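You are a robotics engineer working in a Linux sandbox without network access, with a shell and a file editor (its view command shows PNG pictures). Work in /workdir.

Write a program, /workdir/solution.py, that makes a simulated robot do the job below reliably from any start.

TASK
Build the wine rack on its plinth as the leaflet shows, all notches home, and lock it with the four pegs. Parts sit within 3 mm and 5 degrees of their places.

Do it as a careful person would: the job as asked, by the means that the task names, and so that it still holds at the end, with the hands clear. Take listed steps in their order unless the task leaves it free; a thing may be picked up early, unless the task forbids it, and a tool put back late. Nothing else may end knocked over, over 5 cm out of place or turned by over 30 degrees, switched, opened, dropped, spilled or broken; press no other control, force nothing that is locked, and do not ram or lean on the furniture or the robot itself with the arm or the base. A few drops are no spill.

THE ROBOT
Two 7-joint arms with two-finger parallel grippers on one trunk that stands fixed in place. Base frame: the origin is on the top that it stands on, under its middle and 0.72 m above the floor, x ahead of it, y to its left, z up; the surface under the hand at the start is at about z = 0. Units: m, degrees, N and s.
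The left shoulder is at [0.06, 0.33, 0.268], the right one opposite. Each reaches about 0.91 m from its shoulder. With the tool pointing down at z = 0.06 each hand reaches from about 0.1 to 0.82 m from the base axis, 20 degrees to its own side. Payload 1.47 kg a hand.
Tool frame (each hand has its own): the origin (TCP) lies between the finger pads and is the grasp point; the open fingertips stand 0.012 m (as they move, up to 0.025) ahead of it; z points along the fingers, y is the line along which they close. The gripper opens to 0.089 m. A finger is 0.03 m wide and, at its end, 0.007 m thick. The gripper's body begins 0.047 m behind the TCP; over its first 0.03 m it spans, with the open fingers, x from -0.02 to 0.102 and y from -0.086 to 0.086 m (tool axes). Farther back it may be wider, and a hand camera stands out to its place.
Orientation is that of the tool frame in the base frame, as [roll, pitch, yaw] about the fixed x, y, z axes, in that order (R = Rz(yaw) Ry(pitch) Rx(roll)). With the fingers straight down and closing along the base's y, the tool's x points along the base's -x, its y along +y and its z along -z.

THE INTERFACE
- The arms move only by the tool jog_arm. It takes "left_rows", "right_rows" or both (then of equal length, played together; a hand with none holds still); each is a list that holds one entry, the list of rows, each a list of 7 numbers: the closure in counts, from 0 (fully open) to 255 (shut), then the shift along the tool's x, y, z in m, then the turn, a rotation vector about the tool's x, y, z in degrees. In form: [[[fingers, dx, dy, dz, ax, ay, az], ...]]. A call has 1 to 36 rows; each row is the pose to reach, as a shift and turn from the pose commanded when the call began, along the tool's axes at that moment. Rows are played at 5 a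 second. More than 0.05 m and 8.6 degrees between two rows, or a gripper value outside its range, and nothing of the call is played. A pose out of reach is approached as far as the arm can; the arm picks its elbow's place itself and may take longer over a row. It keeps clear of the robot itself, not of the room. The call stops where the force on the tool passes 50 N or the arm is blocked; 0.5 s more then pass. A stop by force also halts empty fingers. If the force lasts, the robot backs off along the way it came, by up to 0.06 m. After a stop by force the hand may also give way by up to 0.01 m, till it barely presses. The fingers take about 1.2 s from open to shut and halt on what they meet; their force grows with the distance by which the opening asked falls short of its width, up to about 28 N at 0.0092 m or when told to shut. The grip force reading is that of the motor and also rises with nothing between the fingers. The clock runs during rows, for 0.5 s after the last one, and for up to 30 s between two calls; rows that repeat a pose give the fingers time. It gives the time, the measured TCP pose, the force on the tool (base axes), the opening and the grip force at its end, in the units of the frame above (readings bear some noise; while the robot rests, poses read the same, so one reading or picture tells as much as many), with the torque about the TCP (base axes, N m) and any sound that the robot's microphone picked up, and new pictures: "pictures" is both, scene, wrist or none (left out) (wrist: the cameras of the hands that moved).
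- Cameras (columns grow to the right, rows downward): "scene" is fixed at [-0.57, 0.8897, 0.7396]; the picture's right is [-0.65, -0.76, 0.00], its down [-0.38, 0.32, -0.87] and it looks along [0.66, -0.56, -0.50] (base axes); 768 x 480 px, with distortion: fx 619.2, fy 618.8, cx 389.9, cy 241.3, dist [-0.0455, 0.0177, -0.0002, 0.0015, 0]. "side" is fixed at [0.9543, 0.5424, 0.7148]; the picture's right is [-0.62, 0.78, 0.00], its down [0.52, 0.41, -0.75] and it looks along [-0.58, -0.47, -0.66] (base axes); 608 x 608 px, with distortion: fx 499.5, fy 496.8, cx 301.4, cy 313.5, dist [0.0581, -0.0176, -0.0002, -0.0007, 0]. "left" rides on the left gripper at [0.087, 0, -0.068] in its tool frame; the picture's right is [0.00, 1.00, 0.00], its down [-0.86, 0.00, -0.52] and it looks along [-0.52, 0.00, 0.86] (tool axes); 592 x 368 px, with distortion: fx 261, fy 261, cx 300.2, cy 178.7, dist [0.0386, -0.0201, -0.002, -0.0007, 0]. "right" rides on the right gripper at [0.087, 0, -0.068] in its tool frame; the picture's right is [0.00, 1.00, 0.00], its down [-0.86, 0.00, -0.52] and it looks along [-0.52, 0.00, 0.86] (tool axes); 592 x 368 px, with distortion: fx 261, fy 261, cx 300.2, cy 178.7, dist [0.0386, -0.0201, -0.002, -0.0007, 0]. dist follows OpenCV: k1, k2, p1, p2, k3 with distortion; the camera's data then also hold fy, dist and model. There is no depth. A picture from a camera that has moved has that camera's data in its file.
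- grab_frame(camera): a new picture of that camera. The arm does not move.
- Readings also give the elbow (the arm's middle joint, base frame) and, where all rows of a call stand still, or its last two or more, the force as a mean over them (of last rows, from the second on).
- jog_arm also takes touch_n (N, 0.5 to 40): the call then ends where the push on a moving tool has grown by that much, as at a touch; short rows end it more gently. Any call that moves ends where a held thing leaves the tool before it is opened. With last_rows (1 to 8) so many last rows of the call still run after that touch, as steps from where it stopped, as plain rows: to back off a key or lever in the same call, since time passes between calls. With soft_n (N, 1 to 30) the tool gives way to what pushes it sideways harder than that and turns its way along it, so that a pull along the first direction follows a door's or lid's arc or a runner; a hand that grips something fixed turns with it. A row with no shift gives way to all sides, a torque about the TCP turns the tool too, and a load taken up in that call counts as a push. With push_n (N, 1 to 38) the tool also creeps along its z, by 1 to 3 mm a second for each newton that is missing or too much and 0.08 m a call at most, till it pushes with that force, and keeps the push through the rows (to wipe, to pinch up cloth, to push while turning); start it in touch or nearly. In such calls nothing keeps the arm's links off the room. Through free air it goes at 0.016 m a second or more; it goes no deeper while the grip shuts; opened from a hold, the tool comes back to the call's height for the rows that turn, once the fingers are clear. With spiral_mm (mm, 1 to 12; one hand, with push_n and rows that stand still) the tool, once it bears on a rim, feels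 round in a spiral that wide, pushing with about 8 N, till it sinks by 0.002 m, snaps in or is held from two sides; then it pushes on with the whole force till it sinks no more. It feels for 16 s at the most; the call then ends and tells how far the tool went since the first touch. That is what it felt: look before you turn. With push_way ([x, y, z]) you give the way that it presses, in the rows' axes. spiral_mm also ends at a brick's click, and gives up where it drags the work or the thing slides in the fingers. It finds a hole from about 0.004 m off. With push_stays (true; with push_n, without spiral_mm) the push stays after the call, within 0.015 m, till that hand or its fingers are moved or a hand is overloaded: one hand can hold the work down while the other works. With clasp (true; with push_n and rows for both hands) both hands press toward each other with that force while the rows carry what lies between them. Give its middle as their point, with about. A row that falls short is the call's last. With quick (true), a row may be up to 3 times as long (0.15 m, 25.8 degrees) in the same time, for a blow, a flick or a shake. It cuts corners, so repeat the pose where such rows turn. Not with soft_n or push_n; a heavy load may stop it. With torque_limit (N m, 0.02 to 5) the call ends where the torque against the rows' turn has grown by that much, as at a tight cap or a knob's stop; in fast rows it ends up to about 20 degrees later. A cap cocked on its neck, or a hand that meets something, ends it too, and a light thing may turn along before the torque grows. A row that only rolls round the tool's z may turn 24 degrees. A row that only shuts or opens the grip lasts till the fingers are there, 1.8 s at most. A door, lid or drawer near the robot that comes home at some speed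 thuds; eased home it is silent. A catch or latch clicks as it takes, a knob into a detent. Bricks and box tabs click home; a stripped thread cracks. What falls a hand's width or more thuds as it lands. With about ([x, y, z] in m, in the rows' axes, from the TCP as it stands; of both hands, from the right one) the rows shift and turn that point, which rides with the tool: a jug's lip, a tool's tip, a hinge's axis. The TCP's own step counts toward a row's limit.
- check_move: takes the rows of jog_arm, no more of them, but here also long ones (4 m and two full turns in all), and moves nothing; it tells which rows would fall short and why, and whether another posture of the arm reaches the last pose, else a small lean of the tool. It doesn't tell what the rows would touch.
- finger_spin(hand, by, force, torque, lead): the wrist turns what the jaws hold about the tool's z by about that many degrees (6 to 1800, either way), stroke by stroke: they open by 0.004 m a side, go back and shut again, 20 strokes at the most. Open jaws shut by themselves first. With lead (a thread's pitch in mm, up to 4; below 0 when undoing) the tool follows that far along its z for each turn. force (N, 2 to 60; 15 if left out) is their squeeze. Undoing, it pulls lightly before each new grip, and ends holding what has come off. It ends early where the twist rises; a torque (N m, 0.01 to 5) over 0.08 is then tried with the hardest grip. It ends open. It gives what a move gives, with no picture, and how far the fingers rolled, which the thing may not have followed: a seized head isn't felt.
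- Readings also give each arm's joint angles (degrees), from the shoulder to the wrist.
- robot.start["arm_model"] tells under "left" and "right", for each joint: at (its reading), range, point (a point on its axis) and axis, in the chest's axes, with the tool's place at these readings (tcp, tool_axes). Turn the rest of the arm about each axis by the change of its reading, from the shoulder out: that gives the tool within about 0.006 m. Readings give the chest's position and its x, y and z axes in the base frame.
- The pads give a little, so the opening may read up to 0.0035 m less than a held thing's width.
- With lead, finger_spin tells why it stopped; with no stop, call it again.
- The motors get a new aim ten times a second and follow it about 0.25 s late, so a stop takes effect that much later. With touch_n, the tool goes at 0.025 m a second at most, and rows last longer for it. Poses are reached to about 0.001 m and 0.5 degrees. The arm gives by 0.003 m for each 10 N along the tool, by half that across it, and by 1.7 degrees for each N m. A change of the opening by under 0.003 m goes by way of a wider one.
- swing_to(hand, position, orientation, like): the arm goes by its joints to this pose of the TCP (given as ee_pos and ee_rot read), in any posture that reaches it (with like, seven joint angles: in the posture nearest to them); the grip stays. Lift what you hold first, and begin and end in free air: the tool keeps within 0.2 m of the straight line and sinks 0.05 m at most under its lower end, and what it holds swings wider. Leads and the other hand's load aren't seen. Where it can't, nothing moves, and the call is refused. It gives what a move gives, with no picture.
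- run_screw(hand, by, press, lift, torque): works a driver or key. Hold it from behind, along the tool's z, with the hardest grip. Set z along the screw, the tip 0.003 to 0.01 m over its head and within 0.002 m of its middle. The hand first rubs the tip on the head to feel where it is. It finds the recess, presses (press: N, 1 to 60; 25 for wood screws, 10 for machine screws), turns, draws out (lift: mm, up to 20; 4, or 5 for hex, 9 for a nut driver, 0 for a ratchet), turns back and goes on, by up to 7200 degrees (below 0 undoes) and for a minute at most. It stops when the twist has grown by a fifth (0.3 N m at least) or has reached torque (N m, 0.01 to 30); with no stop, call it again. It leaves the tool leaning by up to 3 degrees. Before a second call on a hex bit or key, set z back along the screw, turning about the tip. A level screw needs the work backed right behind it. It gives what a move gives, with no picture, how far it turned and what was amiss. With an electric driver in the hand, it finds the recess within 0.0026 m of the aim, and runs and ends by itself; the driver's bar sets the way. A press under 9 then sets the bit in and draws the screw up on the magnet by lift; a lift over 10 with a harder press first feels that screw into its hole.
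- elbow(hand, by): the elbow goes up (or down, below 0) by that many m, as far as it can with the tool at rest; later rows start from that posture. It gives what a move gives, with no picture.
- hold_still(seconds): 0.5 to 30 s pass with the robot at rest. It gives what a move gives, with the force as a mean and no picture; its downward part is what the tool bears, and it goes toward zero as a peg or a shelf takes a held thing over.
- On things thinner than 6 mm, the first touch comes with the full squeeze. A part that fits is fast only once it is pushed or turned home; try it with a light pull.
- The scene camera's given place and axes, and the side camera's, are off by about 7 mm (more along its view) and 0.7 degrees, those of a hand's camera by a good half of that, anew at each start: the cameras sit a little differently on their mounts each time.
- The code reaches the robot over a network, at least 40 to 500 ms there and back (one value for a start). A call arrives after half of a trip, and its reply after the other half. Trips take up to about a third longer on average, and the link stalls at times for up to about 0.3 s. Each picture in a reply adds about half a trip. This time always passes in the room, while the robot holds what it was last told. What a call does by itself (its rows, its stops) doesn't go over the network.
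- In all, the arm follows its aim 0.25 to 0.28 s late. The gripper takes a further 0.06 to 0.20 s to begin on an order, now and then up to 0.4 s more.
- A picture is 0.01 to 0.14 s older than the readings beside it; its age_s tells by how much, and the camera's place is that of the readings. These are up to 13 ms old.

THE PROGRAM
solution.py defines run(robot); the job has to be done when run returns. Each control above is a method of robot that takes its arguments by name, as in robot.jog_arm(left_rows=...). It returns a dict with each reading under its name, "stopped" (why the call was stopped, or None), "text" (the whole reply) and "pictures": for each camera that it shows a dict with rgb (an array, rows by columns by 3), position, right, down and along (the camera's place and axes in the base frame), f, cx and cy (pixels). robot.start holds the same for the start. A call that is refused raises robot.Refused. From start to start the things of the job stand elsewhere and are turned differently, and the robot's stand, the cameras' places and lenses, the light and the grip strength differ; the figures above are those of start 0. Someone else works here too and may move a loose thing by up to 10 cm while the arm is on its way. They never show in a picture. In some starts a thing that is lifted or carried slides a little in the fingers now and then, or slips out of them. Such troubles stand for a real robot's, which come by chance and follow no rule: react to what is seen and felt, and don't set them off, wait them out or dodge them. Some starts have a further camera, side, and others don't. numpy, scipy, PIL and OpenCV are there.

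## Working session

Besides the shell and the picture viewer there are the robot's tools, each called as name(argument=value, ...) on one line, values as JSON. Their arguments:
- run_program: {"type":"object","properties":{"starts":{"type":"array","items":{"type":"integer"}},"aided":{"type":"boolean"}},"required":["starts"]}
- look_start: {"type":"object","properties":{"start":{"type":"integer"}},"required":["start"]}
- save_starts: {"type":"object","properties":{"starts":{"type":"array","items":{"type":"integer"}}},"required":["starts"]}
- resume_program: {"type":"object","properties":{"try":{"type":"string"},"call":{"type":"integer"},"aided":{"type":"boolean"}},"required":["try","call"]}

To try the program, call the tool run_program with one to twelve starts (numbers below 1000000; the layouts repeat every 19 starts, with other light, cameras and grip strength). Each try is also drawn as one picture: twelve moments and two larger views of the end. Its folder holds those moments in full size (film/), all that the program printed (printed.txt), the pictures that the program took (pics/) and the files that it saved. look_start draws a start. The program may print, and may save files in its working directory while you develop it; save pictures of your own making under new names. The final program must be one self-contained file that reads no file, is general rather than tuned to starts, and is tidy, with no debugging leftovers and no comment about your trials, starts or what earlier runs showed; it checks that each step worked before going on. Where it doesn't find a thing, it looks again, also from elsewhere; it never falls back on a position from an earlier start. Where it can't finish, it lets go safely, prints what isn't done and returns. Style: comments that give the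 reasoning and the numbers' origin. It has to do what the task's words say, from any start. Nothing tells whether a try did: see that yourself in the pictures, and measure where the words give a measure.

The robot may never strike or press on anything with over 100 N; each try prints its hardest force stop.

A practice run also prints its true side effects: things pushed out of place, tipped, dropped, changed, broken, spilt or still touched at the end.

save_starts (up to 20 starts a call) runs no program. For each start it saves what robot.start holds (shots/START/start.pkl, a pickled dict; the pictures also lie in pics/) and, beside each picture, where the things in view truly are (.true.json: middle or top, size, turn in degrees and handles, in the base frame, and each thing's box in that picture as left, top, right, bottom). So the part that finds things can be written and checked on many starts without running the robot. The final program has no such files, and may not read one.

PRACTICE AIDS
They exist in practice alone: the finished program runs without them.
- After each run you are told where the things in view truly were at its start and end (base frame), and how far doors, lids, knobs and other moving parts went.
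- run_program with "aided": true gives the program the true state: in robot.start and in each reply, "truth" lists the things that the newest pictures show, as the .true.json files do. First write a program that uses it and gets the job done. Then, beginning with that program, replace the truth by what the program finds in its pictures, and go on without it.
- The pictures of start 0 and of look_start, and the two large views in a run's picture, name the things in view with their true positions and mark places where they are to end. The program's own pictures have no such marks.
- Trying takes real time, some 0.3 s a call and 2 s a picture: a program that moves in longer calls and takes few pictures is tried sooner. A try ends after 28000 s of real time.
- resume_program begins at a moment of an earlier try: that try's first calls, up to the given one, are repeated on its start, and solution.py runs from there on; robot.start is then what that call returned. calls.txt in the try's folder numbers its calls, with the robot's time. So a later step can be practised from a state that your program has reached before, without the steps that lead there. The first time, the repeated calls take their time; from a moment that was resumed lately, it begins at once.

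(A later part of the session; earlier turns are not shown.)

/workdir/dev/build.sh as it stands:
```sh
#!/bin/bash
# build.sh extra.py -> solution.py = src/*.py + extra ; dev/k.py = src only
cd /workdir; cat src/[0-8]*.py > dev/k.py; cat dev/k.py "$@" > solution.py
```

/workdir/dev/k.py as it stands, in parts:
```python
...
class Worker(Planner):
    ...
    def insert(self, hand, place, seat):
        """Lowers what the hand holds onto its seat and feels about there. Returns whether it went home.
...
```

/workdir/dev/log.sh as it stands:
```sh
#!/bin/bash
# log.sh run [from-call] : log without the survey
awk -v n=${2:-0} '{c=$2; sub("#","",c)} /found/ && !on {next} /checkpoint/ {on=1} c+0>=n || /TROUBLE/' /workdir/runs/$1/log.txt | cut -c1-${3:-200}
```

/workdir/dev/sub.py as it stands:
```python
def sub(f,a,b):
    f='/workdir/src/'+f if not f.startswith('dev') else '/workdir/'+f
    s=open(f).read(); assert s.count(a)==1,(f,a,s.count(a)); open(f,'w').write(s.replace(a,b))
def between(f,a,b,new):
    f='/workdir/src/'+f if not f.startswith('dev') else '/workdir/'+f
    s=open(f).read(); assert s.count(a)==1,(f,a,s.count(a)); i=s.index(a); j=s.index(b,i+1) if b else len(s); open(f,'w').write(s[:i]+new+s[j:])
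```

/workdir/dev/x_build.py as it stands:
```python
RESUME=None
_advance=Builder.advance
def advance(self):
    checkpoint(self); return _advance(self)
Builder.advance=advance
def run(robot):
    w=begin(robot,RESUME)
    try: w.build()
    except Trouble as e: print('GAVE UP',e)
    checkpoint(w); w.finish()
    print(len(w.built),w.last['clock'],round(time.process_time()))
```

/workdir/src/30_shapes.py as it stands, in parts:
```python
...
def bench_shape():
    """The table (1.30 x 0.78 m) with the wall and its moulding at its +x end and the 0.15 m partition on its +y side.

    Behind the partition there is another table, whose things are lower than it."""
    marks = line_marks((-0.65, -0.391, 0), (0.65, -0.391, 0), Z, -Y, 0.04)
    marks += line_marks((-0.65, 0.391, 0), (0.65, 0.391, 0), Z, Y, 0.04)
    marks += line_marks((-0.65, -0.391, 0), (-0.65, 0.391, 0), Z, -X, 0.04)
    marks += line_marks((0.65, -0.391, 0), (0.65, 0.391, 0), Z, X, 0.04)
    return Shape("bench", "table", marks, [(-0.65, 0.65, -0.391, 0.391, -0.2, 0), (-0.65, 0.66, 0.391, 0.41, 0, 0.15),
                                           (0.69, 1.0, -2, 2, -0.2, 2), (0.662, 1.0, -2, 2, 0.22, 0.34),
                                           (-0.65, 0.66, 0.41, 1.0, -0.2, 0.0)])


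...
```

resume_program(try="022_start36", call=76)

```text
start 36: the program ran to its end; ended at 251 s after 55 calls; force stops 0; side effects: none; picture: runs/026_start36/film.png
truly, at the start (base frame, m): rack plinth middle [0.513, -0.281, 0.011], turned 157.0 degrees; notched runner middle [0.216, -0.565, 0.021], turned -90.0 degrees; notched runner middle [0.142, -0.537, 0.015], turned -80.0 degrees; scalloped rail middle [0.224, 0.14, 0.028], turned -90.0 degrees; scalloped rail middle [0.266, 0.14, 0.028], turned -90.0 degrees; side panel middle [0.469, -0.487, 0.059], turned 0.0 degrees; side panel middle [0.469, -0.539, 0.059], turned 0.0 degrees; scalloped rail middle [0.308, 0.14, 0.028], turned -90.0 degrees; scalloped rail middle [0.35, 0.14, 0.028], turned -90.0 degrees; side panel middle [0.469, -0.591, 0.059], turned 0.0 degrees; side panel middle [0.469, -0.643, 0.059], turned 0.0 degrees; scalloped rail middle [0.392, 0.14, 0.028], turned -90.0 degrees; scalloped rail middle [0.434, 0.14, 0.028], turned -90.0 degrees; dark top bar middle [0.3, -0.565, 0.023], turned -90.0 degrees; dark top bar middle [0.611, -0.695, 0.017], turned -6.0 degrees; locking peg middle [0.165, -0.314, 0.007], turned 44.0 degrees
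truly, at the end (base frame, m): rack plinth middle [0.513, -0.281, 0.011], turned 157.0 degrees; notched runner middle [0.648, -0.34, 0.028], turned -113.0 degrees; notched runner middle [0.142, -0.537, 0.015], turned -80.0 degrees; scalloped rail middle [0.224, 0.14, 0.028], turned -90.0 degrees; scalloped rail middle [0.266, 0.14, 0.028], turned -90.0 degrees; side panel middle [0.469, -0.487, 0.059], turned 0.0 degrees; side panel middle [0.469, -0.539, 0.059], turned 0.0 degrees; scalloped rail middle [0.308, 0.14, 0.028], turned -90.0 degrees; scalloped rail middle [0.35, 0.14, 0.028], turned -90.0 degrees; side panel middle [0.469, -0.591, 0.059], turned 0.0 degrees; side panel middle [0.469, -0.643, 0.059], turned 0.0 degrees; scalloped rail middle [0.392, 0.14, 0.028], turned -90.0 degrees; scalloped rail middle [0.434, 0.14, 0.028], turned -90.0 degrees; dark top bar middle [0.3, -0.565, 0.023], turned -90.0 degrees; dark top bar middle [0.611, -0.695, 0.017], turned -6.0 degrees; locking peg middle [0.181, -0.048, 0.007], turned -147.0 degrees
(np.float64(0.001074698969792487), ('022_start36', 76))
done so far
```

```bash
cd /workdir && python3 - <<'E'
import sys; sys.path.insert(0,'dev')
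from sub import *
sub('30_shapes.py',"(0.69, 1.0, -2, 2, -0.2, 2), (0.662, 1.0, -2, 2, 0.22, 0.34),","(0.70, 1.0, -2, 2, -0.2, 2), (0.675, 1.0, -2, 2, 0.22, 0.34),")
E
dev/log.sh 025_start48 0 170 | head -24; dev/log.sh 026_start36 0 170 | head -32
```

```text
 233.0 #112 == checkpoint 1 cpu 1
 233.0 #112 fit right runner (148.0 0.0 13.0 | 0.00 0.00 90.00) [  24.0275   32.9879    0.      103.0376  -40.5064   21.1054 -117.3776]
 241.2 #117   watched True [10.7 42.2 -0.3 47.2 28.9 87.2 96.4]
 241.2 #119   measure plinth 0.630 167 0.596 (-0.0 0.1 -0.3 | -0.00 -0.01 0.03)
 241.2 #119   measure runner 0.795 44 0.705 (2.6 1.0 -5.1 | 0.36 -5.42 0.31)
 241.2 #119   measure runner 0.739 96 0.601 (-0.6 -0.9 -0.1 | -0.69 1.28 0.02)
 241.2 #119   in hand (13.7 -81.2 48.3 | -149.55 0.00 90.00) (16.4 -79.2 52.8 | -149.82 3.74 91.81)
 246.4 #122   creep (-0.4 0.3 10.1 | 0.03 -0.00 -0.04) [-0.4 -0.9 -0.5] [0.05 0.01 0.  ]
 248.7 #123   sink (0.2 -0.9 -0.1 | -0.47 -0.11 -0.19) [ 0.4 -0.7  5.9] [-0.01 -0.1  -0.02] False
 252.3 #127   measure plinth 0.692 310 0.609 (0.3 -0.1 0.2 | -0.03 -0.04 0.15)
 252.3 #127   measure runner 0.729 160 0.616 (0.4 0.2 0.2 | 0.07 -0.12 0.26)
 252.3 #127 == checkpoint 2 cpu 4
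 252.3 #127 take right rail at (0.392, 0.240, 0.028) 2.290 (0.0 0.0 30.1 | 180.00 0.00 0.00) 0.030 (391.7 239.8 5.8 | 0.03 -0.11 -90.03)
 274.3 #136   measure rail 0.806 103 0.646 (-0.3 -0.5 -0.2 | 0.00 -0.01 -0.04)
 276.0 #138   measure rail 0.799 193 0.669 (-0.4 -0.0 -0.4 | -0.00 0.16 -0.02)
 280.2 #140   down None (0.9 -0.0 -0.4 | -0.03 0.13 -0.08) [0.7 0.5 0.2]
 282.0 #141   shut 0.014 28.200 (0.9 -0.2 -0.7 | -0.03 0.13 -0.08) [ 0.5  0.2 -0.6]
 283.4 #142   lift None 0.014 [ 1.5  0.5 -1. ] -0.030
 286.8 #143   lift None 0.014 [-0.2  0.2 -1.2] 0.040
 286.8 #143 == checkpoint 2 cpu 9
 286.8 #143 fit right rail (0.0 -65.0 22.0 | 0.00 0.00 0.00) [ 14.6265  12.9216   0.     123.3095  -0.1649  43.5352  17.9464]
 300.4 #149   watched True [ 41.1  10.6   1.7 121.6  60.3  20.6  99. ]
 300.4 #151   measure plinth 0.709 199 0.667 (0.4 0.2 -0.0 | 0.02 0.10 -0.01)
 300.4 #151   measure rail 0.752 198 0.707 (0.7 -0.1 -0.1 | -0.36 -0.16 0.05)
 139.7 #76 == checkpoint 0 cpu 1
 139.7 #76 take left peg at (0.165, -0.315, 0.006) 27.703 (-3.1 -25.2 3.0 | 117.14 -61.78 139.66) 0.027 (173.8 -324.1 7.9 | -83.01 -0.97 -137.11)
 153.8 #81   measure peg 0.640 40 0.604 (-0.0 0.0 -0.5 | 0.12 0.63 -0.08)
 156.3 #83   measure peg 0.604 74 0.566 (0.2 0.1 -0.1 | 0.10 0.53 -0.07)
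 160.6 #85   down None (-0.1 0.5 0.8 | 0.06 -0.11 -0.13) [-0.4  0.5 -0.3]
 162.2 #86   shut 0.020 27.500 (0.2 0.4 0.3 | 0.06 -0.11 -0.13) [0.4 0.8 1. ]
 163.6 #87   lift None 0.020 [-0.2  0.2  0.2] 0.000
 167.4 #88   lift None 0.020 [-0.6  0.7 -0.4] 0.009
 167.4 #88 == checkpoint 0 cpu 7
 167.4 #88 set down left peg (175.6 -35.8 10.9 | -82.24 14.87 32.00)
 186.0 #96   down (1.0 2.1 -0.6 | 0.09 0.06 -0.11) [-0.4  0.2  0.4] [-0.01  0.    0.05] None
 189.2 #99   measure peg 0.661 47 0.582 (0.3 1.2 0.3 | -1.63 -0.08 0.21)
 189.2 #99 == checkpoint 0 cpu 9
 189.2 #99 take right runner at (0.216, -0.565, 0.021) 1.500 (0.0 0.0 35.1 | 180.00 0.00 0.00) 0.030 (215.9 -565.1 5.6 | -1.35 0.02 -89.98)
 199.7 #103   measure runner 0.771 75 0.613 (-0.5 -0.0 -0.2 | 0.07 0.04 0.04)
 201.4 #105   measure runner 0.750 149 0.579 (-0.3 -0.0 -0.2 | 0.14 0.10 0.02)
 205.8 #107   down None (0.6 0.4 -0.1 | 0.14 -0.35 -0.03) [-0.8 -0.1  0.5]
 207.6 #108   shut 0.014 28.000 (-0.0 0.4 0.7 | 0.04 -0.35 -0.03) [ 0.7 -0.2 -0.7]
 209.0 #109   lift None 0.014 [0.  0.2 0.2] 0.010
 211.3 #110   lift None 0.014 [-0.3  0.5 -0.4] 0.010
 211.3 #110 == checkpoint 0 cpu 13
 211.3 #110 fit right runner (148.0 0.0 13.0 | 0.00 0.00 -90.00) [ -1.1077  32.035   -0.      97.6544   0.4135  50.2045 112.0616]
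 234.6 #119   watched True [ 71.6  67.5  -0.1  53.5 -83.   63.8 116.1]
 234.6 #121   measure plinth 0.742 59 0.676 (-1.0 0.1 0.2 | 0.03 0.02 -0.01)
 234.6 #121   measure runner 0.719 80 0.674 (0.5 0.1 -0.1 | 0.10 -0.01 0.21)
 234.6 #121   measure runner 0.694 127 0.671 (-0.1 -0.2 0.2 | 0.08 -0.03 -0.17)
 234.6 #121   in hand (0.2 0.0 34.3 | 180.00 0.35 0.00) (0.6 0.2 34.2 | -179.81 0.38 -0.04)
 240.0 #124   creep (-0.6 -0.1 9.6 | 0.03 0.10 -0.02) [ 0.   0.7 -0.4] [-0.03 -0.02 -0.03]
 242.4 #125   sink (-0.1 0.4 2.3 | 0.13 0.60 -0.02) [-0.5  0.3  0.4] [-0.03  0.02  0.03] True
 245.6 #126   wiggle (0.2 -0.5 0.4 | 0.13 -0.60 0.08) [ 1.4 -2.4  2.8] [-0.26  0.07  0.09] None
 247.0 #127   sink (-0.1 -0.4 -0.7 | 0.13 -0.70 -0.02) [ 0.4 -0.9  0.4] [-0.06 -0.03  0.05] True
 250.2 #131   measure plinth 0.722 214 0.675 (-0.3 0.3 -0.1 | -0.01 0.02 0.05)
```

```bash
cd /workdir && dev/build.sh dev/x_common.py dev/x_build.py && df -h . | tail -1 && du -sh runs
```

```text
/dev/vda        252G  4.2G   77G   6% /
2.6G	runs
```

run_program(starts=[53,54,55,56,66,67,62,51,41,44,46,52])

```text
start 53: the program crashed; ended at 167 s after 95 calls; force stops 0; side effects: none; picture: runs/027_start53/film.png
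truly, at the start (base frame, m): rack plinth middle [0.508, -0.204, 0.011], turned -1.0 degrees; notched runner middle [0.058, -0.193, 0.015], turned 166.0 degrees; notched runner middle [0.325, -0.63, 0.015], turned -9.0 degrees; scalloped rail middle [0.224, 0.24, 0.028], turned -90.0 degrees; scalloped rail middle [0.266, 0.24, 0.028], turned -90.0 degrees; side panel middle [0.469, -0.387, 0.059], turned 0.0 degrees; side panel middle [0.469, -0.439, 0.059], turned 0.0 degrees; scalloped rail middle [0.308, 0.24, 0.028], turned -90.0 degrees; scalloped rail middle [0.35, 0.24, 0.028], turned -90.0 degrees; side panel middle [0.469, -0.491, 0.059], turned 0.0 degrees; side panel middle [0.469, -0.543, 0.059], turned 0.0 degrees; scalloped rail middle [0.392, 0.24, 0.028], turned -90.0 degrees; scalloped rail middle [0.475, 0.094, 0.022], turned -90.0 degrees; dark top bar middle [0.3, -0.465, 0.023], turned -90.0 degrees; dark top bar middle [0.281, -0.146, 0.017], turned -75.0 degrees; locking peg middle [0.132, -0.122, 0.007], turned -152.0 degrees
truly, at the end (base frame, m): rack plinth middle [0.508, -0.204, 0.011], turned -1.0 degrees; notched runner middle [0.058, -0.193, 0.015], turned 166.0 degrees; notched runner middle [0.36, -0.201, 0.028], turned 89.0 degrees; scalloped rail middle [0.224, 0.24, 0.028], turned -90.0 degrees; scalloped rail middle [0.266, 0.24, 0.028], turned -90.0 degrees; side panel middle [0.469, -0.387, 0.059], turned 0.0 degrees; side panel middle [0.469, -0.439, 0.059], turned 0.0 degrees; scalloped rail middle [0.308, 0.24, 0.028], turned -90.0 degrees; scalloped rail middle [0.35, 0.24, 0.028], turned -90.0 degrees; side panel middle [0.469, -0.491, 0.059], turned 0.0 degrees; side panel middle [0.469, -0.543, 0.059], turned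 0.0 degrees; scalloped rail middle [0.392, 0.24, 0.028], turned -90.0 degrees; scalloped rail middle [0.475, 0.094, 0.022], turned -90.0 degrees; dark top bar middle [0.3, -0.465, 0.023], turned -90.0 degrees; dark top bar middle [0.281, -0.146, 0.017], turned -75.0 degrees; locking peg middle [0.132, -0.122, 0.007], turned -152.0 degrees
Traceback (most recent call last):
  File "solution.py", line 2568, in run
    try: w.build()
         ~~~~~~~^^
  File "solution.py", line 2454, in build
    self.advance()
    ~~~~~~~~~~~~^^
  File "solution.py", line 2564, in advance
    checkpoint(self); return _advance(self)
                             ~~~~~~~~^^^^^^
  File "solution.py", line 2438, in advance
    return self.deliver(hand)
           ~~~~~~~~~~~~^^^^^^
  File "solution.py", line 2414, in deliver
    return self.fit_in(hand, *next(watched, options[0]))
           ~~~~~~~~~~~^^^^^^^^^^^^^^^^^^^^^^^^^^^^^^^^^^
  File "solution.py", line 2259, in fit_in
    seat = self.align(hand, place, slot, watched)
  File "solution.py", line 2154, in align
    body, in_hand = self.held[hand]
    ^^^^^^^^^^^^^
TypeError: cannot unpack non-iterable NoneType object

start 54: the program ran to its end; ended at 1077 s after 660 calls; force stops 0; side effects: none; picture: runs/027_start54/film.png
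truly, at the start (base frame, m): rack plinth middle [0.536, 0.15, 0.011], turned 90.0 degrees; notched runner middle [0.761, 0.445, 0.019], turned -4.0 degrees; notched runner middle [0.711, 0.491, 0.02], turned 9.0 degrees; scalloped rail middle [0.676, -0.24, 0.028], turned 90.0 degrees; scalloped rail middle [0.634, -0.24, 0.028], turned 90.0 degrees; side panel middle [0.431, 0.387, 0.059], turned 180.0 degrees; side panel middle [0.431, 0.439, 0.059], turned 180.0 degrees; scalloped rail middle [0.592, -0.24, 0.028], turned 90.0 degrees; scalloped rail middle [0.55, -0.24, 0.028], turned 90.0 degrees; side panel middle [0.431, 0.491, 0.059], turned 180.0 degrees; side panel middle [0.431, 0.543, 0.059], turned 180.0 degrees; scalloped rail middle [0.508, -0.24, 0.028], turned 90.0 degrees; scalloped rail middle [0.801, -0.281, 0.022], turned -114.0 degrees; dark top bar middle [0.6, 0.465, 0.023], turned 90.0 degrees; dark top bar middle [0.804, 0.234, 0.017], turned -87.0 degrees; locking peg middle [0.851, 0.037, 0.007], turned -114.0 degrees
truly, at the end (base frame, m): rack plinth middle [0.536, 0.15, 0.011], turned 90.0 degrees; notched runner middle [0.536, 0.002, 0.028], turned 0.0 degrees; notched runner middle [0.536, 0.298, 0.028], turned 0.0 degrees; scalloped rail middle [0.471, 0.149, 0.152], turned -90.0 degrees; scalloped rail middle [0.47, 0.148, 0.26], turned -90.0 degrees; side panel middle [0.536, 0.001, 0.098], turned -180.0 degrees; side panel middle [0.535, 0.297, 0.206], turned -180.0 degrees; scalloped rail middle [0.601, 0.149, 0.152], turned 90.0 degrees; scalloped rail middle [0.472, 0.149, 0.044], turned -90.0 degrees; side panel middle [0.536, 0.001, 0.206], turned -180.0 degrees; side panel middle [0.536, 0.297, 0.098], turned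 180.0 degrees; scalloped rail middle [0.602, 0.149, 0.044], turned -90.0 degrees; scalloped rail middle [0.601, 0.149, 0.26], turned -90.0 degrees; dark top bar middle [0.535, 0.297, 0.278], turned 0.0 degrees; dark top bar middle [0.536, 0.001, 0.278], turned 0.0 degrees; locking peg middle [0.47, 0.296, 0.282], turned -14.0 degrees
The rack is built and pegged.
18 1076.7 115

start 55: the program ran to its end; ended at 1234 s after 742 calls; force stops 0; side effects: none; picture: runs/027_start55/film.png
truly, at the start (base frame, m): rack plinth middle [0.513, -0.281, 0.011], turned 157.0 degrees; notched runner middle [0.216, -0.565, 0.021], turned -90.0 degrees; notched runner middle [0.142, -0.537, 0.015], turned -80.0 degrees; scalloped rail middle [0.224, 0.14, 0.028], turned -90.0 degrees; scalloped rail middle [0.266, 0.14, 0.028], turned -90.0 degrees; side panel middle [0.469, -0.487, 0.059], turned 0.0 degrees; side panel middle [0.469, -0.539, 0.059], turned 0.0 degrees; scalloped rail middle [0.308, 0.14, 0.028], turned -90.0 degrees; scalloped rail middle [0.35, 0.14, 0.028], turned -90.0 degrees; side panel middle [0.469, -0.591, 0.059], turned 0.0 degrees; side panel middle [0.469, -0.643, 0.059], turned 0.0 degrees; scalloped rail middle [0.392, 0.14, 0.028], turned -90.0 degrees; scalloped rail middle [0.434, 0.14, 0.028], turned -90.0 degrees; dark top bar middle [0.3, -0.565, 0.023], turned -90.0 degrees; dark top bar middle [0.611, -0.695, 0.017], turned -6.0 degrees; locking peg middle [0.165, -0.314, 0.007], turned 44.0 degrees
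truly, at the end (base frame, m): rack plinth middle [0.513, -0.281, 0.011], turned 157.0 degrees; notched runner middle [0.649, -0.34, 0.028], turned 67.0 degrees; notched runner middle [0.377, -0.222, 0.028], turned 67.0 degrees; scalloped rail middle [0.488, -0.341, 0.044], turned 157.0 degrees; scalloped rail middle [0.54, -0.221, 0.044], turned 157.0 degrees; side panel middle [0.65, -0.34, 0.098], turned -113.0 degrees; side panel middle [0.378, -0.222, 0.098], turned -114.0 degrees; scalloped rail middle [0.488, -0.34, 0.152], turned 157.0 degrees; scalloped rail middle [0.54, -0.221, 0.152], turned -23.0 degrees; side panel middle [0.378, -0.221, 0.206], turned -114.0 degrees; side panel middle [0.65, -0.339, 0.206], turned 67.0 degrees; scalloped rail middle [0.54, -0.22, 0.26], turned -23.0 degrees; scalloped rail middle [0.488, -0.339, 0.26], turned -23.0 degrees; dark top bar middle [0.65, -0.338, 0.278], turned -113.0 degrees; dark top bar middle [0.379, -0.221, 0.278], turned -114.0 degrees; locking peg middle [0.404, -0.161, 0.282], turned 111.0 degrees
Setback: the peg at (0.176, 0.003, 0.007) is not where it was put
Setback: the side panel at (0.469, -0.636, 0.058) is not where it was
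The rack is built and pegged.
18 1234.2 148

start 56: the program ran to its end; ended at 1154 s after 711 calls; force stops 0; side effects: none; picture: runs/027_start56/film.png
truly, at the start (base frame, m): rack plinth middle [0.443, -0.164, 0.011], turned -168.0 degrees; notched runner middle [0.839, 0.154, 0.015], turned 135.0 degrees; notched runner middle [0.692, 0.115, 0.021], turned 90.0 degrees; scalloped rail middle [0.726, -0.59, 0.028], turned 90.0 degrees; scalloped rail middle [0.684, -0.59, 0.028], turned 90.0 degrees; side panel middle [0.481, 0.037, 0.059], turned 180.0 degrees; side panel middle [0.481, 0.089, 0.059], turned 180.0 degrees; scalloped rail middle [0.642, -0.59, 0.028], turned 90.0 degrees; scalloped rail middle [0.872, -0.462, 0.022], turned -111.0 degrees; side panel middle [0.481, 0.141, 0.059], turned 180.0 degrees; side panel middle [0.481, 0.193, 0.059], turned 180.0 degrees; scalloped rail middle [0.558, -0.59, 0.028], turned 90.0 degrees; scalloped rail middle [0.476, -0.568, 0.022], turned 95.0 degrees; dark top bar middle [0.65, 0.115, 0.023], turned 90.0 degrees; dark top bar middle [0.615, 0.26, 0.017], turned 160.0 degrees; locking peg middle [0.685, -0.062, 0.007], turned 34.0 degrees
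truly, at the end (base frame, m): rack plinth middle [0.443, -0.164, 0.011], turned -168.0 degrees; notched runner middle [0.588, -0.134, 0.028], turned 102.0 degrees; notched runner middle [0.298, -0.194, 0.028], turned 102.0 degrees; scalloped rail middle [0.43, -0.1, 0.044], turned 12.0 degrees; scalloped rail middle [0.457, -0.226, 0.152], turned 12.0 degrees; side panel middle [0.298, -0.193, 0.098], turned -78.0 degrees; side panel middle [0.588, -0.133, 0.098], turned -78.0 degrees; scalloped rail middle [0.43, -0.098, 0.26], turned 12.0 degrees; scalloped rail middle [0.457, -0.226, 0.26], turned -168.0 degrees; side panel middle [0.299, -0.192, 0.206], turned -78.0 degrees; side panel middle [0.589, -0.132, 0.206], turned 102.0 degrees; scalloped rail middle [0.43, -0.099, 0.152], turned 12.0 degrees; scalloped rail middle [0.456, -0.227, 0.044], turned 12.0 degrees; dark top bar middle [0.299, -0.192, 0.278], turned 102.0 degrees; dark top bar middle [0.589, -0.132, 0.278], turned -78.0 degrees; locking peg middle [0.603, -0.196, 0.282], turned -153.0 degrees
Setback: the top bar is not seen in the hand
The rack is built and pegged.
18 1154.2 132

start 66: the program ran to its end; ended at 983 s after 613 calls; force stops 0; side effects: none; picture: runs/027_start66/film.png
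truly, at the start (base frame, m): rack plinth middle [0.321, 0.161, 0.011], turned -95.0 degrees; notched runner middle [0.642, 0.527, 0.02], turned -90.0 degrees; notched runner middle [0.577, 0.171, 0.015], turned 11.0 degrees; scalloped rail middle [0.676, -0.24, 0.028], turned 90.0 degrees; scalloped rail middle [0.819, -0.152, 0.022], turned 112.0 degrees; side panel middle [0.431, 0.387, 0.059], turned 180.0 degrees; side panel middle [0.431, 0.439, 0.059], turned 180.0 degrees; scalloped rail middle [0.592, -0.24, 0.028], turned 90.0 degrees; scalloped rail middle [0.55, -0.24, 0.028], turned 90.0 degrees; side panel middle [0.431, 0.491, 0.059], turned 180.0 degrees; side panel middle [0.431, 0.543, 0.059], turned 180.0 degrees; scalloped rail middle [0.413, -0.303, 0.022], turned -89.0 degrees; scalloped rail middle [0.466, -0.24, 0.028], turned 90.0 degrees; dark top bar middle [0.817, 0.308, 0.017], turned -77.0 degrees; dark top bar middle [0.557, 0.531, 0.022], turned 92.0 degrees; locking peg middle [0.659, 0.296, 0.007], turned -22.0 degrees
truly, at the end (base frame, m): rack plinth middle [0.321, 0.161, 0.011], turned -95.0 degrees; notched runner middle [0.307, 0.014, 0.028], turned 175.0 degrees; notched runner middle [0.335, 0.308, 0.028], turned -5.0 degrees; scalloped rail middle [0.257, 0.166, 0.152], turned 85.0 degrees; scalloped rail middle [0.386, 0.154, 0.26], turned 85.0 degrees; side panel middle [0.336, 0.307, 0.206], turned 175.0 degrees; side panel middle [0.308, 0.012, 0.206], turned 175.0 degrees; scalloped rail middle [0.257, 0.167, 0.044], turned 85.0 degrees; scalloped rail middle [0.387, 0.154, 0.152], turned 85.0 degrees; side panel middle [0.335, 0.308, 0.098], turned 175.0 degrees; side panel middle [0.308, 0.013, 0.098],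 turned 175.0 degrees; scalloped rail middle [0.257, 0.166, 0.26], turned 85.0 degrees; scalloped rail middle [0.386, 0.154, 0.044], turned -95.0 degrees; dark top bar middle [0.307, 0.012, 0.278], turned -5.0 degrees; dark top bar middle [0.335, 0.307, 0.278], turned -5.0 degrees; locking peg middle [0.271, 0.313, 0.282], turned -52.0 degrees
Setback: no free way for the right arm
The rack is built and pegged.
18 982.6 121

start 67: the program ran to its end; ended at 1297 s after 656 calls; force stops 0; side effects: none; picture: runs/027_start67/film.png
truly, at the start (base frame, m): rack plinth middle [0.534, -0.142, 0.011], turned 177.0 degrees; notched runner middle [0.171, -0.263, 0.015], turned -1.0 degrees; notched runner middle [0.258, -0.465, 0.021], turned -90.0 degrees; scalloped rail middle [0.224, 0.24, 0.028], turned -90.0 degrees; scalloped rail middle [0.266, 0.24, 0.028], turned -90.0 degrees; side panel middle [0.469, -0.387, 0.059], turned 0.0 degrees; side panel middle [0.469, -0.439, 0.059], turned 0.0 degrees; scalloped rail middle [0.308, 0.24, 0.028], turned -90.0 degrees; scalloped rail middle [0.35, 0.24, 0.028], turned -90.0 degrees; side panel middle [0.469, -0.491, 0.059], turned 0.0 degrees; side panel middle [0.469, -0.543, 0.059], turned 0.0 degrees; scalloped rail middle [0.392, 0.24, 0.028], turned -90.0 degrees; scalloped rail middle [0.434, 0.24, 0.028], turned -90.0 degrees; dark top bar middle [0.3, -0.465, 0.023], turned -90.0 degrees; dark top bar middle [0.342, -0.465, 0.023], turned -90.0 degrees; locking peg middle [0.153, 0.208, 0.007], turned -34.0 degrees
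truly, at the end (base frame, m): rack plinth middle [0.534, -0.142, 0.011], turned 177.0 degrees; notched runner middle [0.682, -0.15, 0.028], turned -93.0 degrees; notched runner middle [0.386, -0.133, 0.028], turned 87.0 degrees; scalloped rail middle [0.537, -0.077, 0.26], turned 177.0 degrees; scalloped rail middle [0.53, -0.207, 0.26], turned 177.0 degrees; side panel middle [0.386, -0.133, 0.098], turned 87.0 degrees; side panel middle [0.682, -0.151, 0.098], turned -93.0 degrees; scalloped rail middle [0.537, -0.077, 0.152], turned 176.0 degrees; scalloped rail middle [0.53, -0.207, 0.152], turned 176.0 degrees; side panel middle [0.386, -0.133, 0.206], turned 87.0 degrees; side panel middle [0.681, -0.151, 0.206], turned -93.0 degrees; scalloped rail middle [0.53, -0.207, 0.044], turned -3.0 degrees; scalloped rail middle [0.537, -0.077, 0.044], turned -3.0 degrees; dark top bar middle [0.681, -0.151, 0.278], turned -93.0 degrees; dark top bar middle [0.385, -0.133, 0.278], turned 87.0 degrees; locking peg middle [0.677, -0.216, 0.282], turned -169.0 degrees
The rack is built and pegged.
18 1296.4 194

start 62: the program ran to its end; ended at 1440 s after 741 calls; force stops 0; side effects: none; picture: runs/027_start62/film.png
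truly, at the start (base frame, m): rack plinth middle [0.363, 0.14, 0.011], turned -90.0 degrees; notched runner middle [0.566, -0.305, 0.015], turned -177.0 degrees; notched runner middle [0.258, -0.165, 0.021], turned -90.0 degrees; scalloped rail middle [0.224, 0.54, 0.028], turned -90.0 degrees; scalloped rail middle [0.266, 0.54, 0.028], turned -90.0 degrees; side panel middle [0.469, -0.087, 0.059], turned 0.0 degrees; side panel middle [0.469, -0.139, 0.059], turned 0.0 degrees; scalloped rail middle [0.308, 0.54, 0.028], turned -90.0 degrees; scalloped rail middle [0.35, 0.54, 0.028], turned -90.0 degrees; side panel middle [0.469, -0.191, 0.059], turned 0.0 degrees; side panel middle [0.469, -0.243, 0.059], turned 0.0 degrees; scalloped rail middle [0.392, 0.54, 0.028], turned -90.0 degrees; scalloped rail middle [0.434, 0.54, 0.028], turned -90.0 degrees; dark top bar middle [0.3, -0.165, 0.023], turned -90.0 degrees; dark top bar middle [0.123, -0.085, 0.017], turned 96.0 degrees; locking peg middle [0.015, 0.443, 0.007], turned 50.0 degrees
truly, at the end (base frame, m): rack plinth middle [0.363, 0.14, 0.011], turned -90.0 degrees; notched runner middle [0.364, 0.288, 0.028], turned 0.0 degrees; notched runner middle [0.362, -0.008, 0.028], turned 0.0 degrees; scalloped rail middle [0.43, 0.139, 0.26], turned 90.0 degrees; scalloped rail middle [0.3, 0.14, 0.26], turned 90.0 degrees; side panel middle [0.365, 0.287, 0.206], turned 0.0 degrees; side panel middle [0.363, -0.009, 0.098], turned 180.0 degrees; scalloped rail middle [0.429, 0.139, 0.152], turned 90.0 degrees; scalloped rail middle [0.299, 0.14, 0.152], turned -90.0 degrees; side panel middle [0.365, 0.287, 0.098], turned 0.0 degrees; side panel middle [0.364, -0.009, 0.206], turned 0.0 degrees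; scalloped rail middle [0.299, 0.14, 0.044], turned 90.0 degrees; scalloped rail middle [0.429, 0.139, 0.044], turned -90.0 degrees; dark top bar middle [0.366, 0.288, 0.278], turned 180.0 degrees; dark top bar middle [0.364, -0.008, 0.278], turned 180.0 degrees; locking peg middle [0.429, -0.008, 0.282], turned -15.0 degrees
Setback: the runner at (0.565, -0.307, 0.072) slipped out of the right hand
Setback: the left arm did not get to its posture: None
Setback: the side panel at (0.469, -0.087, 0.153) slipped out of the left hand
Setback: the fingers did not shut on the peg at (0.065, 0.215, 0.010)
The rack is built and pegged.
18 1439.9 160

start 51: the program ran to its end; ended at 1082 s after 632 calls; force stops 0; side effects: none; picture: runs/027_start51/film.png
truly, at the start (base frame, m): rack plinth middle [0.399, 0.133, 0.011], turned -89.0 degrees; notched runner middle [0.216, -0.165, 0.021], turned -90.0 degrees; notched runner middle [0.127, -0.154, 0.015], turned 118.0 degrees; scalloped rail middle [0.224, 0.54, 0.028], turned -90.0 degrees; scalloped rail middle [0.068, 0.603, 0.022], turned -102.0 degrees; side panel middle [0.469, -0.087, 0.059], turned 0.0 degrees; side panel middle [0.469, -0.139, 0.059], turned 0.0 degrees; scalloped rail middle [0.308, 0.54, 0.028], turned -90.0 degrees; scalloped rail middle [0.35, 0.54, 0.028], turned -90.0 degrees; side panel middle [0.469, -0.191, 0.059], turned 0.0 degrees; side panel middle [0.469, -0.243, 0.059], turned 0.0 degrees; scalloped rail middle [0.392, 0.54, 0.028], turned -90.0 degrees; scalloped rail middle [0.486, 0.512, 0.022], turned 93.0 degrees; dark top bar middle [0.3, -0.165, 0.023], turned -90.0 degrees; dark top bar middle [0.354, -0.337, 0.017], turned 179.0 degrees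; locking peg middle [0.11, -0.02, 0.007], turned 121.0 degrees
truly, at the end (base frame, m): rack plinth middle [0.399, 0.133, 0.011], turned -89.0 degrees; notched runner middle [0.397, 0.281, 0.028], turned 1.0 degrees; notched runner middle [0.401, -0.015, 0.028], turned -179.0 degrees; scalloped rail middle [0.336, 0.131, 0.26], turned -89.0 degrees; scalloped rail middle [0.466, 0.132, 0.26], turned -89.0 degrees; side panel middle [0.402, -0.016, 0.206], turned -179.0 degrees; side panel middle [0.398, 0.28, 0.098], turned 1.0 degrees; scalloped rail middle [0.465, 0.133, 0.152], turned 91.0 degrees; scalloped rail middle [0.335, 0.131, 0.152], turned 91.0 degrees; side panel middle [0.399, 0.28, 0.206], turned 1.0 degrees; side panel middle [0.401, -0.016, 0.098], turned -179.0 degrees; scalloped rail middle [0.334, 0.131, 0.044], turned 91.0 degrees; scalloped rail middle [0.464, 0.133, 0.044], turned 91.0 degrees; dark top bar middle [0.402, -0.016, 0.278], turned 0.0 degrees; dark top bar middle [0.399, 0.28, 0.278], turned -180.0 degrees; locking peg middle [0.464, 0.281, 0.282], turned -133.0 degrees
The rack is built and pegged.
18 1081.7 118

start 41: the program ran to its end; ended at 1242 s after 641 calls; force stops 0; side effects: none; picture: runs/027_start41/film.png
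truly, at the start (base frame, m): rack plinth middle [0.468, 0.179, 0.011], turned -164.0 degrees; notched runner middle [0.122, -0.039, 0.015], turned 97.0 degrees; notched runner middle [0.358, -0.383, 0.015], turned 47.0 degrees; scalloped rail middle [0.224, 0.54, 0.028], turned -90.0 degrees; scalloped rail middle [0.266, 0.54, 0.028], turned -90.0 degrees; side panel middle [0.469, -0.087, 0.059], turned 0.0 degrees; side panel middle [0.469, -0.139, 0.059], turned 0.0 degrees; scalloped rail middle [0.308, 0.54, 0.028], turned -90.0 degrees; scalloped rail middle [0.124, 0.605, 0.022], turned -82.0 degrees; side panel middle [0.469, -0.191, 0.059], turned 0.0 degrees; side panel middle [0.469, -0.243, 0.059], turned 0.0 degrees; scalloped rail middle [0.392, 0.54, 0.028], turned -90.0 degrees; scalloped rail middle [0.434, 0.54, 0.028], turned -90.0 degrees; dark top bar middle [0.3, -0.165, 0.023], turned -90.0 degrees; dark top bar middle [0.342, -0.165, 0.023], turned -90.0 degrees; locking peg middle [0.344, -0.014, 0.007], turned -6.0 degrees
truly, at the end (base frame, m): rack plinth middle [0.468, 0.179, 0.011], turned -164.0 degrees; notched runner middle [0.61, 0.22, 0.028], turned -74.0 degrees; notched runner middle [0.326, 0.138, 0.028], turned 106.0 degrees; scalloped rail middle [0.45, 0.239, 0.26], turned -164.0 degrees; scalloped rail middle [0.45, 0.24, 0.152], turned -164.0 degrees; side panel middle [0.325, 0.137, 0.098], turned -74.0 degrees; side panel middle [0.61, 0.218, 0.206], turned 106.0 degrees; scalloped rail middle [0.486, 0.115, 0.152], turned 16.0 degrees; scalloped rail middle [0.486, 0.114, 0.26], turned 16.0 degrees; side panel middle [0.326, 0.136, 0.206], turned -74.0 degrees; side panel middle [0.61, 0.219, 0.098], turned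 106.0 degrees; scalloped rail middle [0.45, 0.241, 0.044], turned 16.0 degrees; scalloped rail middle [0.486, 0.116, 0.044], turned 16.0 degrees; dark top bar middle [0.325, 0.136, 0.278], turned -74.0 degrees; dark top bar middle [0.61, 0.218, 0.278], turned -74.0 degrees; locking peg middle [0.592, 0.28, 0.282], turned -30.0 degrees
Setback: the rack is not where it was
The rack is built and pegged.
18 1242.2 114

start 44: the program ran to its end; ended at 1286 s after 683 calls; force stops 0; side effects: none; picture: runs/027_start44/film.png
truly, at the start (base frame, m): rack plinth middle [0.536, 0.134, 0.011], turned -175.0 degrees; notched runner middle [0.867, 0.416, 0.018], turned -36.0 degrees; notched runner middle [0.717, 0.607, 0.015], turned 6.0 degrees; scalloped rail middle [0.776, -0.24, 0.028], turned 90.0 degrees; scalloped rail middle [0.734, -0.24, 0.028], turned 90.0 degrees; side panel middle [0.531, 0.387, 0.059], turned 180.0 degrees; side panel middle [0.531, 0.439, 0.059], turned 180.0 degrees; scalloped rail middle [0.692, -0.24, 0.028], turned 90.0 degrees; scalloped rail middle [0.65, -0.24, 0.028], turned 90.0 degrees; side panel middle [0.531, 0.491, 0.059], turned 180.0 degrees; side panel middle [0.531, 0.543, 0.059], turned 180.0 degrees; scalloped rail middle [0.608, -0.24, 0.028], turned 90.0 degrees; scalloped rail middle [0.566, -0.24, 0.028], turned 90.0 degrees; dark top bar middle [0.7, 0.465, 0.023], turned 90.0 degrees; dark top bar middle [0.528, 0.316, 0.017], turned 8.0 degrees; locking peg middle [0.754, 0.267, 0.007], turned -163.0 degrees
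truly, at the end (base frame, m): rack plinth middle [0.532, 0.134, 0.011], turned -176.0 degrees; notched runner middle [0.385, 0.123, 0.028], turned -86.0 degrees; notched runner middle [0.68, 0.146, 0.028], turned 94.0 degrees; scalloped rail middle [0.538, 0.07, 0.152], turned 4.0 degrees; scalloped rail middle [0.528, 0.2, 0.26], turned -176.0 degrees; side panel middle [0.386, 0.123, 0.098], turned -86.0 degrees; side panel middle [0.385, 0.124, 0.206], turned -86.0 degrees; scalloped rail middle [0.537, 0.071, 0.26], turned 4.0 degrees; scalloped rail middle [0.528, 0.2, 0.152], turned -176.0 degrees; side panel middle [0.68, 0.147, 0.206], turned 94.0 degrees; side panel middle [0.681, 0.146, 0.098], turned 94.0 degrees; scalloped rail middle [0.538, 0.07, 0.044], turned 4.0 degrees; scalloped rail middle [0.528, 0.199, 0.044], turned -176.0 degrees; dark top bar middle [0.385, 0.124, 0.278], turned -86.0 degrees; dark top bar middle [0.681, 0.147, 0.278], turned 94.0 degrees; locking peg middle [0.39, 0.06, 0.282], turned -71.0 degrees
Setback: the rail at (0.777, -0.240, 0.101) slipped out of the right hand
The rack is built and pegged.
18 1285.7 124

start 46: the program ran to its end; ended at 2992 s after 1456 calls; force stops 0; side effects: none; picture: runs/027_start46/film.png
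truly, at the start (base frame, m): rack plinth middle [0.544, 0.135, 0.011], turned 92.0 degrees; notched runner middle [0.842, 0.315, 0.015], turned 101.0 degrees; notched runner middle [0.741, 0.463, 0.015], turned 80.0 degrees; scalloped rail middle [0.814, -0.218, 0.022], turned 53.0 degrees; scalloped rail middle [0.634, -0.24, 0.028], turned 90.0 degrees; side panel middle [0.431, 0.387, 0.059], turned 180.0 degrees; side panel middle [0.431, 0.439, 0.059], turned 180.0 degrees; scalloped rail middle [0.592, -0.24, 0.028], turned 90.0 degrees; scalloped rail middle [0.55, -0.24, 0.028], turned 90.0 degrees; side panel middle [0.431, 0.491, 0.059], turned 180.0 degrees; side panel middle [0.431, 0.543, 0.059], turned 180.0 degrees; scalloped rail middle [0.508, -0.24, 0.028], turned 90.0 degrees; scalloped rail middle [0.466, -0.24, 0.028], turned 90.0 degrees; dark top bar middle [0.6, 0.465, 0.023], turned 90.0 degrees; dark top bar middle [0.376, 0.676, 0.017], turned 160.0 degrees; locking peg middle [0.787, 0.102, 0.007], turned -17.0 degrees
truly, at the end (base frame, m): rack plinth middle [0.544, 0.135, 0.011], turned 92.0 degrees; notched runner middle [0.55, -0.013, 0.028], turned 2.0 degrees; notched runner middle [0.54, 0.283, 0.028], turned -178.0 degrees; scalloped rail middle [0.61, 0.137, 0.26], turned 92.0 degrees; scalloped rail middle [0.48, 0.132, 0.044], turned 92.0 degrees; side panel middle [0.54, 0.283, 0.098], turned -178.0 degrees; side panel middle [0.541, 0.282, 0.206], turned -178.0 degrees; scalloped rail middle [0.61, 0.137, 0.152], turned 92.0 degrees; scalloped rail middle [0.481, 0.132, 0.26], turned -88.0 degrees; side panel middle [0.55, -0.014, 0.206], turned -178.0 degrees; side panel middle [0.55, -0.013, 0.098], turned -178.0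 degrees; scalloped rail middle [0.481, 0.132, 0.152], turned -88.0 degrees; scalloped rail middle [0.61, 0.137, 0.044], turned 92.0 degrees; dark top bar middle [0.541, 0.282, 0.278], turned 2.0 degrees; dark top bar middle [0.55, -0.013, 0.278], turned 2.0 degrees; locking peg middle [0.184, 0.178, 0.027], turned 118.0 degrees
Setback: the side panel at (0.484, 0.285, 0.408) slipped out of the left hand
Setback: the peg at (0.242, 0.141, 0.334) slipped out of the left hand
Setback: not found again: peg
Setback: not found again: peg
Setback: not found again: peg
Setback: not found again: peg
Setback: not found again: peg
Setback: not found again: peg
Setback: not found again: peg
Setback: not found again: peg
GAVE UP not found again: peg
Not built in: 2 x peg
16 2991.7 454

start 52: the program ran to its end; ended at 1056 s after 603 calls; force stops 0; side effects: none; picture: runs/027_start52/film.png
truly, at the start (base frame, m): rack plinth middle [0.404, 0.146, 0.011], turned 25.0 degrees; notched runner middle [0.684, 0.465, 0.021], turned 90.0 degrees; notched runner middle [0.642, 0.465, 0.021], turned 90.0 degrees; scalloped rail middle [0.676, -0.24, 0.028], turned 90.0 degrees; scalloped rail middle [0.634, -0.24, 0.028], turned 90.0 degrees; side panel middle [0.431, 0.387, 0.059], turned 180.0 degrees; side panel middle [0.431, 0.439, 0.059], turned 180.0 degrees; scalloped rail middle [0.592, -0.24, 0.028], turned 90.0 degrees; scalloped rail middle [0.415, -0.228, 0.022], turned -94.0 degrees; side panel middle [0.431, 0.491, 0.059], turned 180.0 degrees; side panel middle [0.431, 0.543, 0.059], turned 180.0 degrees; scalloped rail middle [0.508, -0.24, 0.028], turned 90.0 degrees; scalloped rail middle [0.466, -0.24, 0.028], turned 90.0 degrees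; dark top bar middle [0.8, 0.375, 0.017], turned -149.0 degrees; dark top bar middle [0.823, 0.214, 0.017], turned 164.0 degrees; locking peg middle [0.675, 0.022, 0.007], turned -29.0 degrees
truly, at the end (base frame, m): rack plinth middle [0.404, 0.146, 0.011], turned 25.0 degrees; notched runner middle [0.539, 0.208, 0.028], turned -65.0 degrees; notched runner middle [0.27, 0.084, 0.028], turned 115.0 degrees; scalloped rail middle [0.378, 0.205, 0.152], turned 25.0 degrees; scalloped rail middle [0.432, 0.087, 0.26], turned 25.0 degrees; side panel middle [0.27, 0.084, 0.098], turned 115.0 degrees; side panel middle [0.54, 0.208, 0.206], turned 115.0 degrees; scalloped rail middle [0.378, 0.206, 0.26], turned -155.0 degrees; scalloped rail middle [0.378, 0.205, 0.044], turned -155.0 degrees; side panel middle [0.271, 0.084, 0.206], turned 115.0 degrees; side panel middle [0.539, 0.208, 0.098], turned -65.0 degrees; scalloped rail middle [0.432, 0.087, 0.152], turned -155.0 degrees; scalloped rail middle [0.432, 0.087, 0.044], turned 25.0 degrees; dark top bar middle [0.271, 0.085, 0.278], turned 115.0 degrees; dark top bar middle [0.539, 0.209, 0.278], turned -66.0 degrees; locking peg middle [0.566, 0.15, 0.282], turned -170.0 degrees
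The rack is built and pegged.
18 1055.9 112
```

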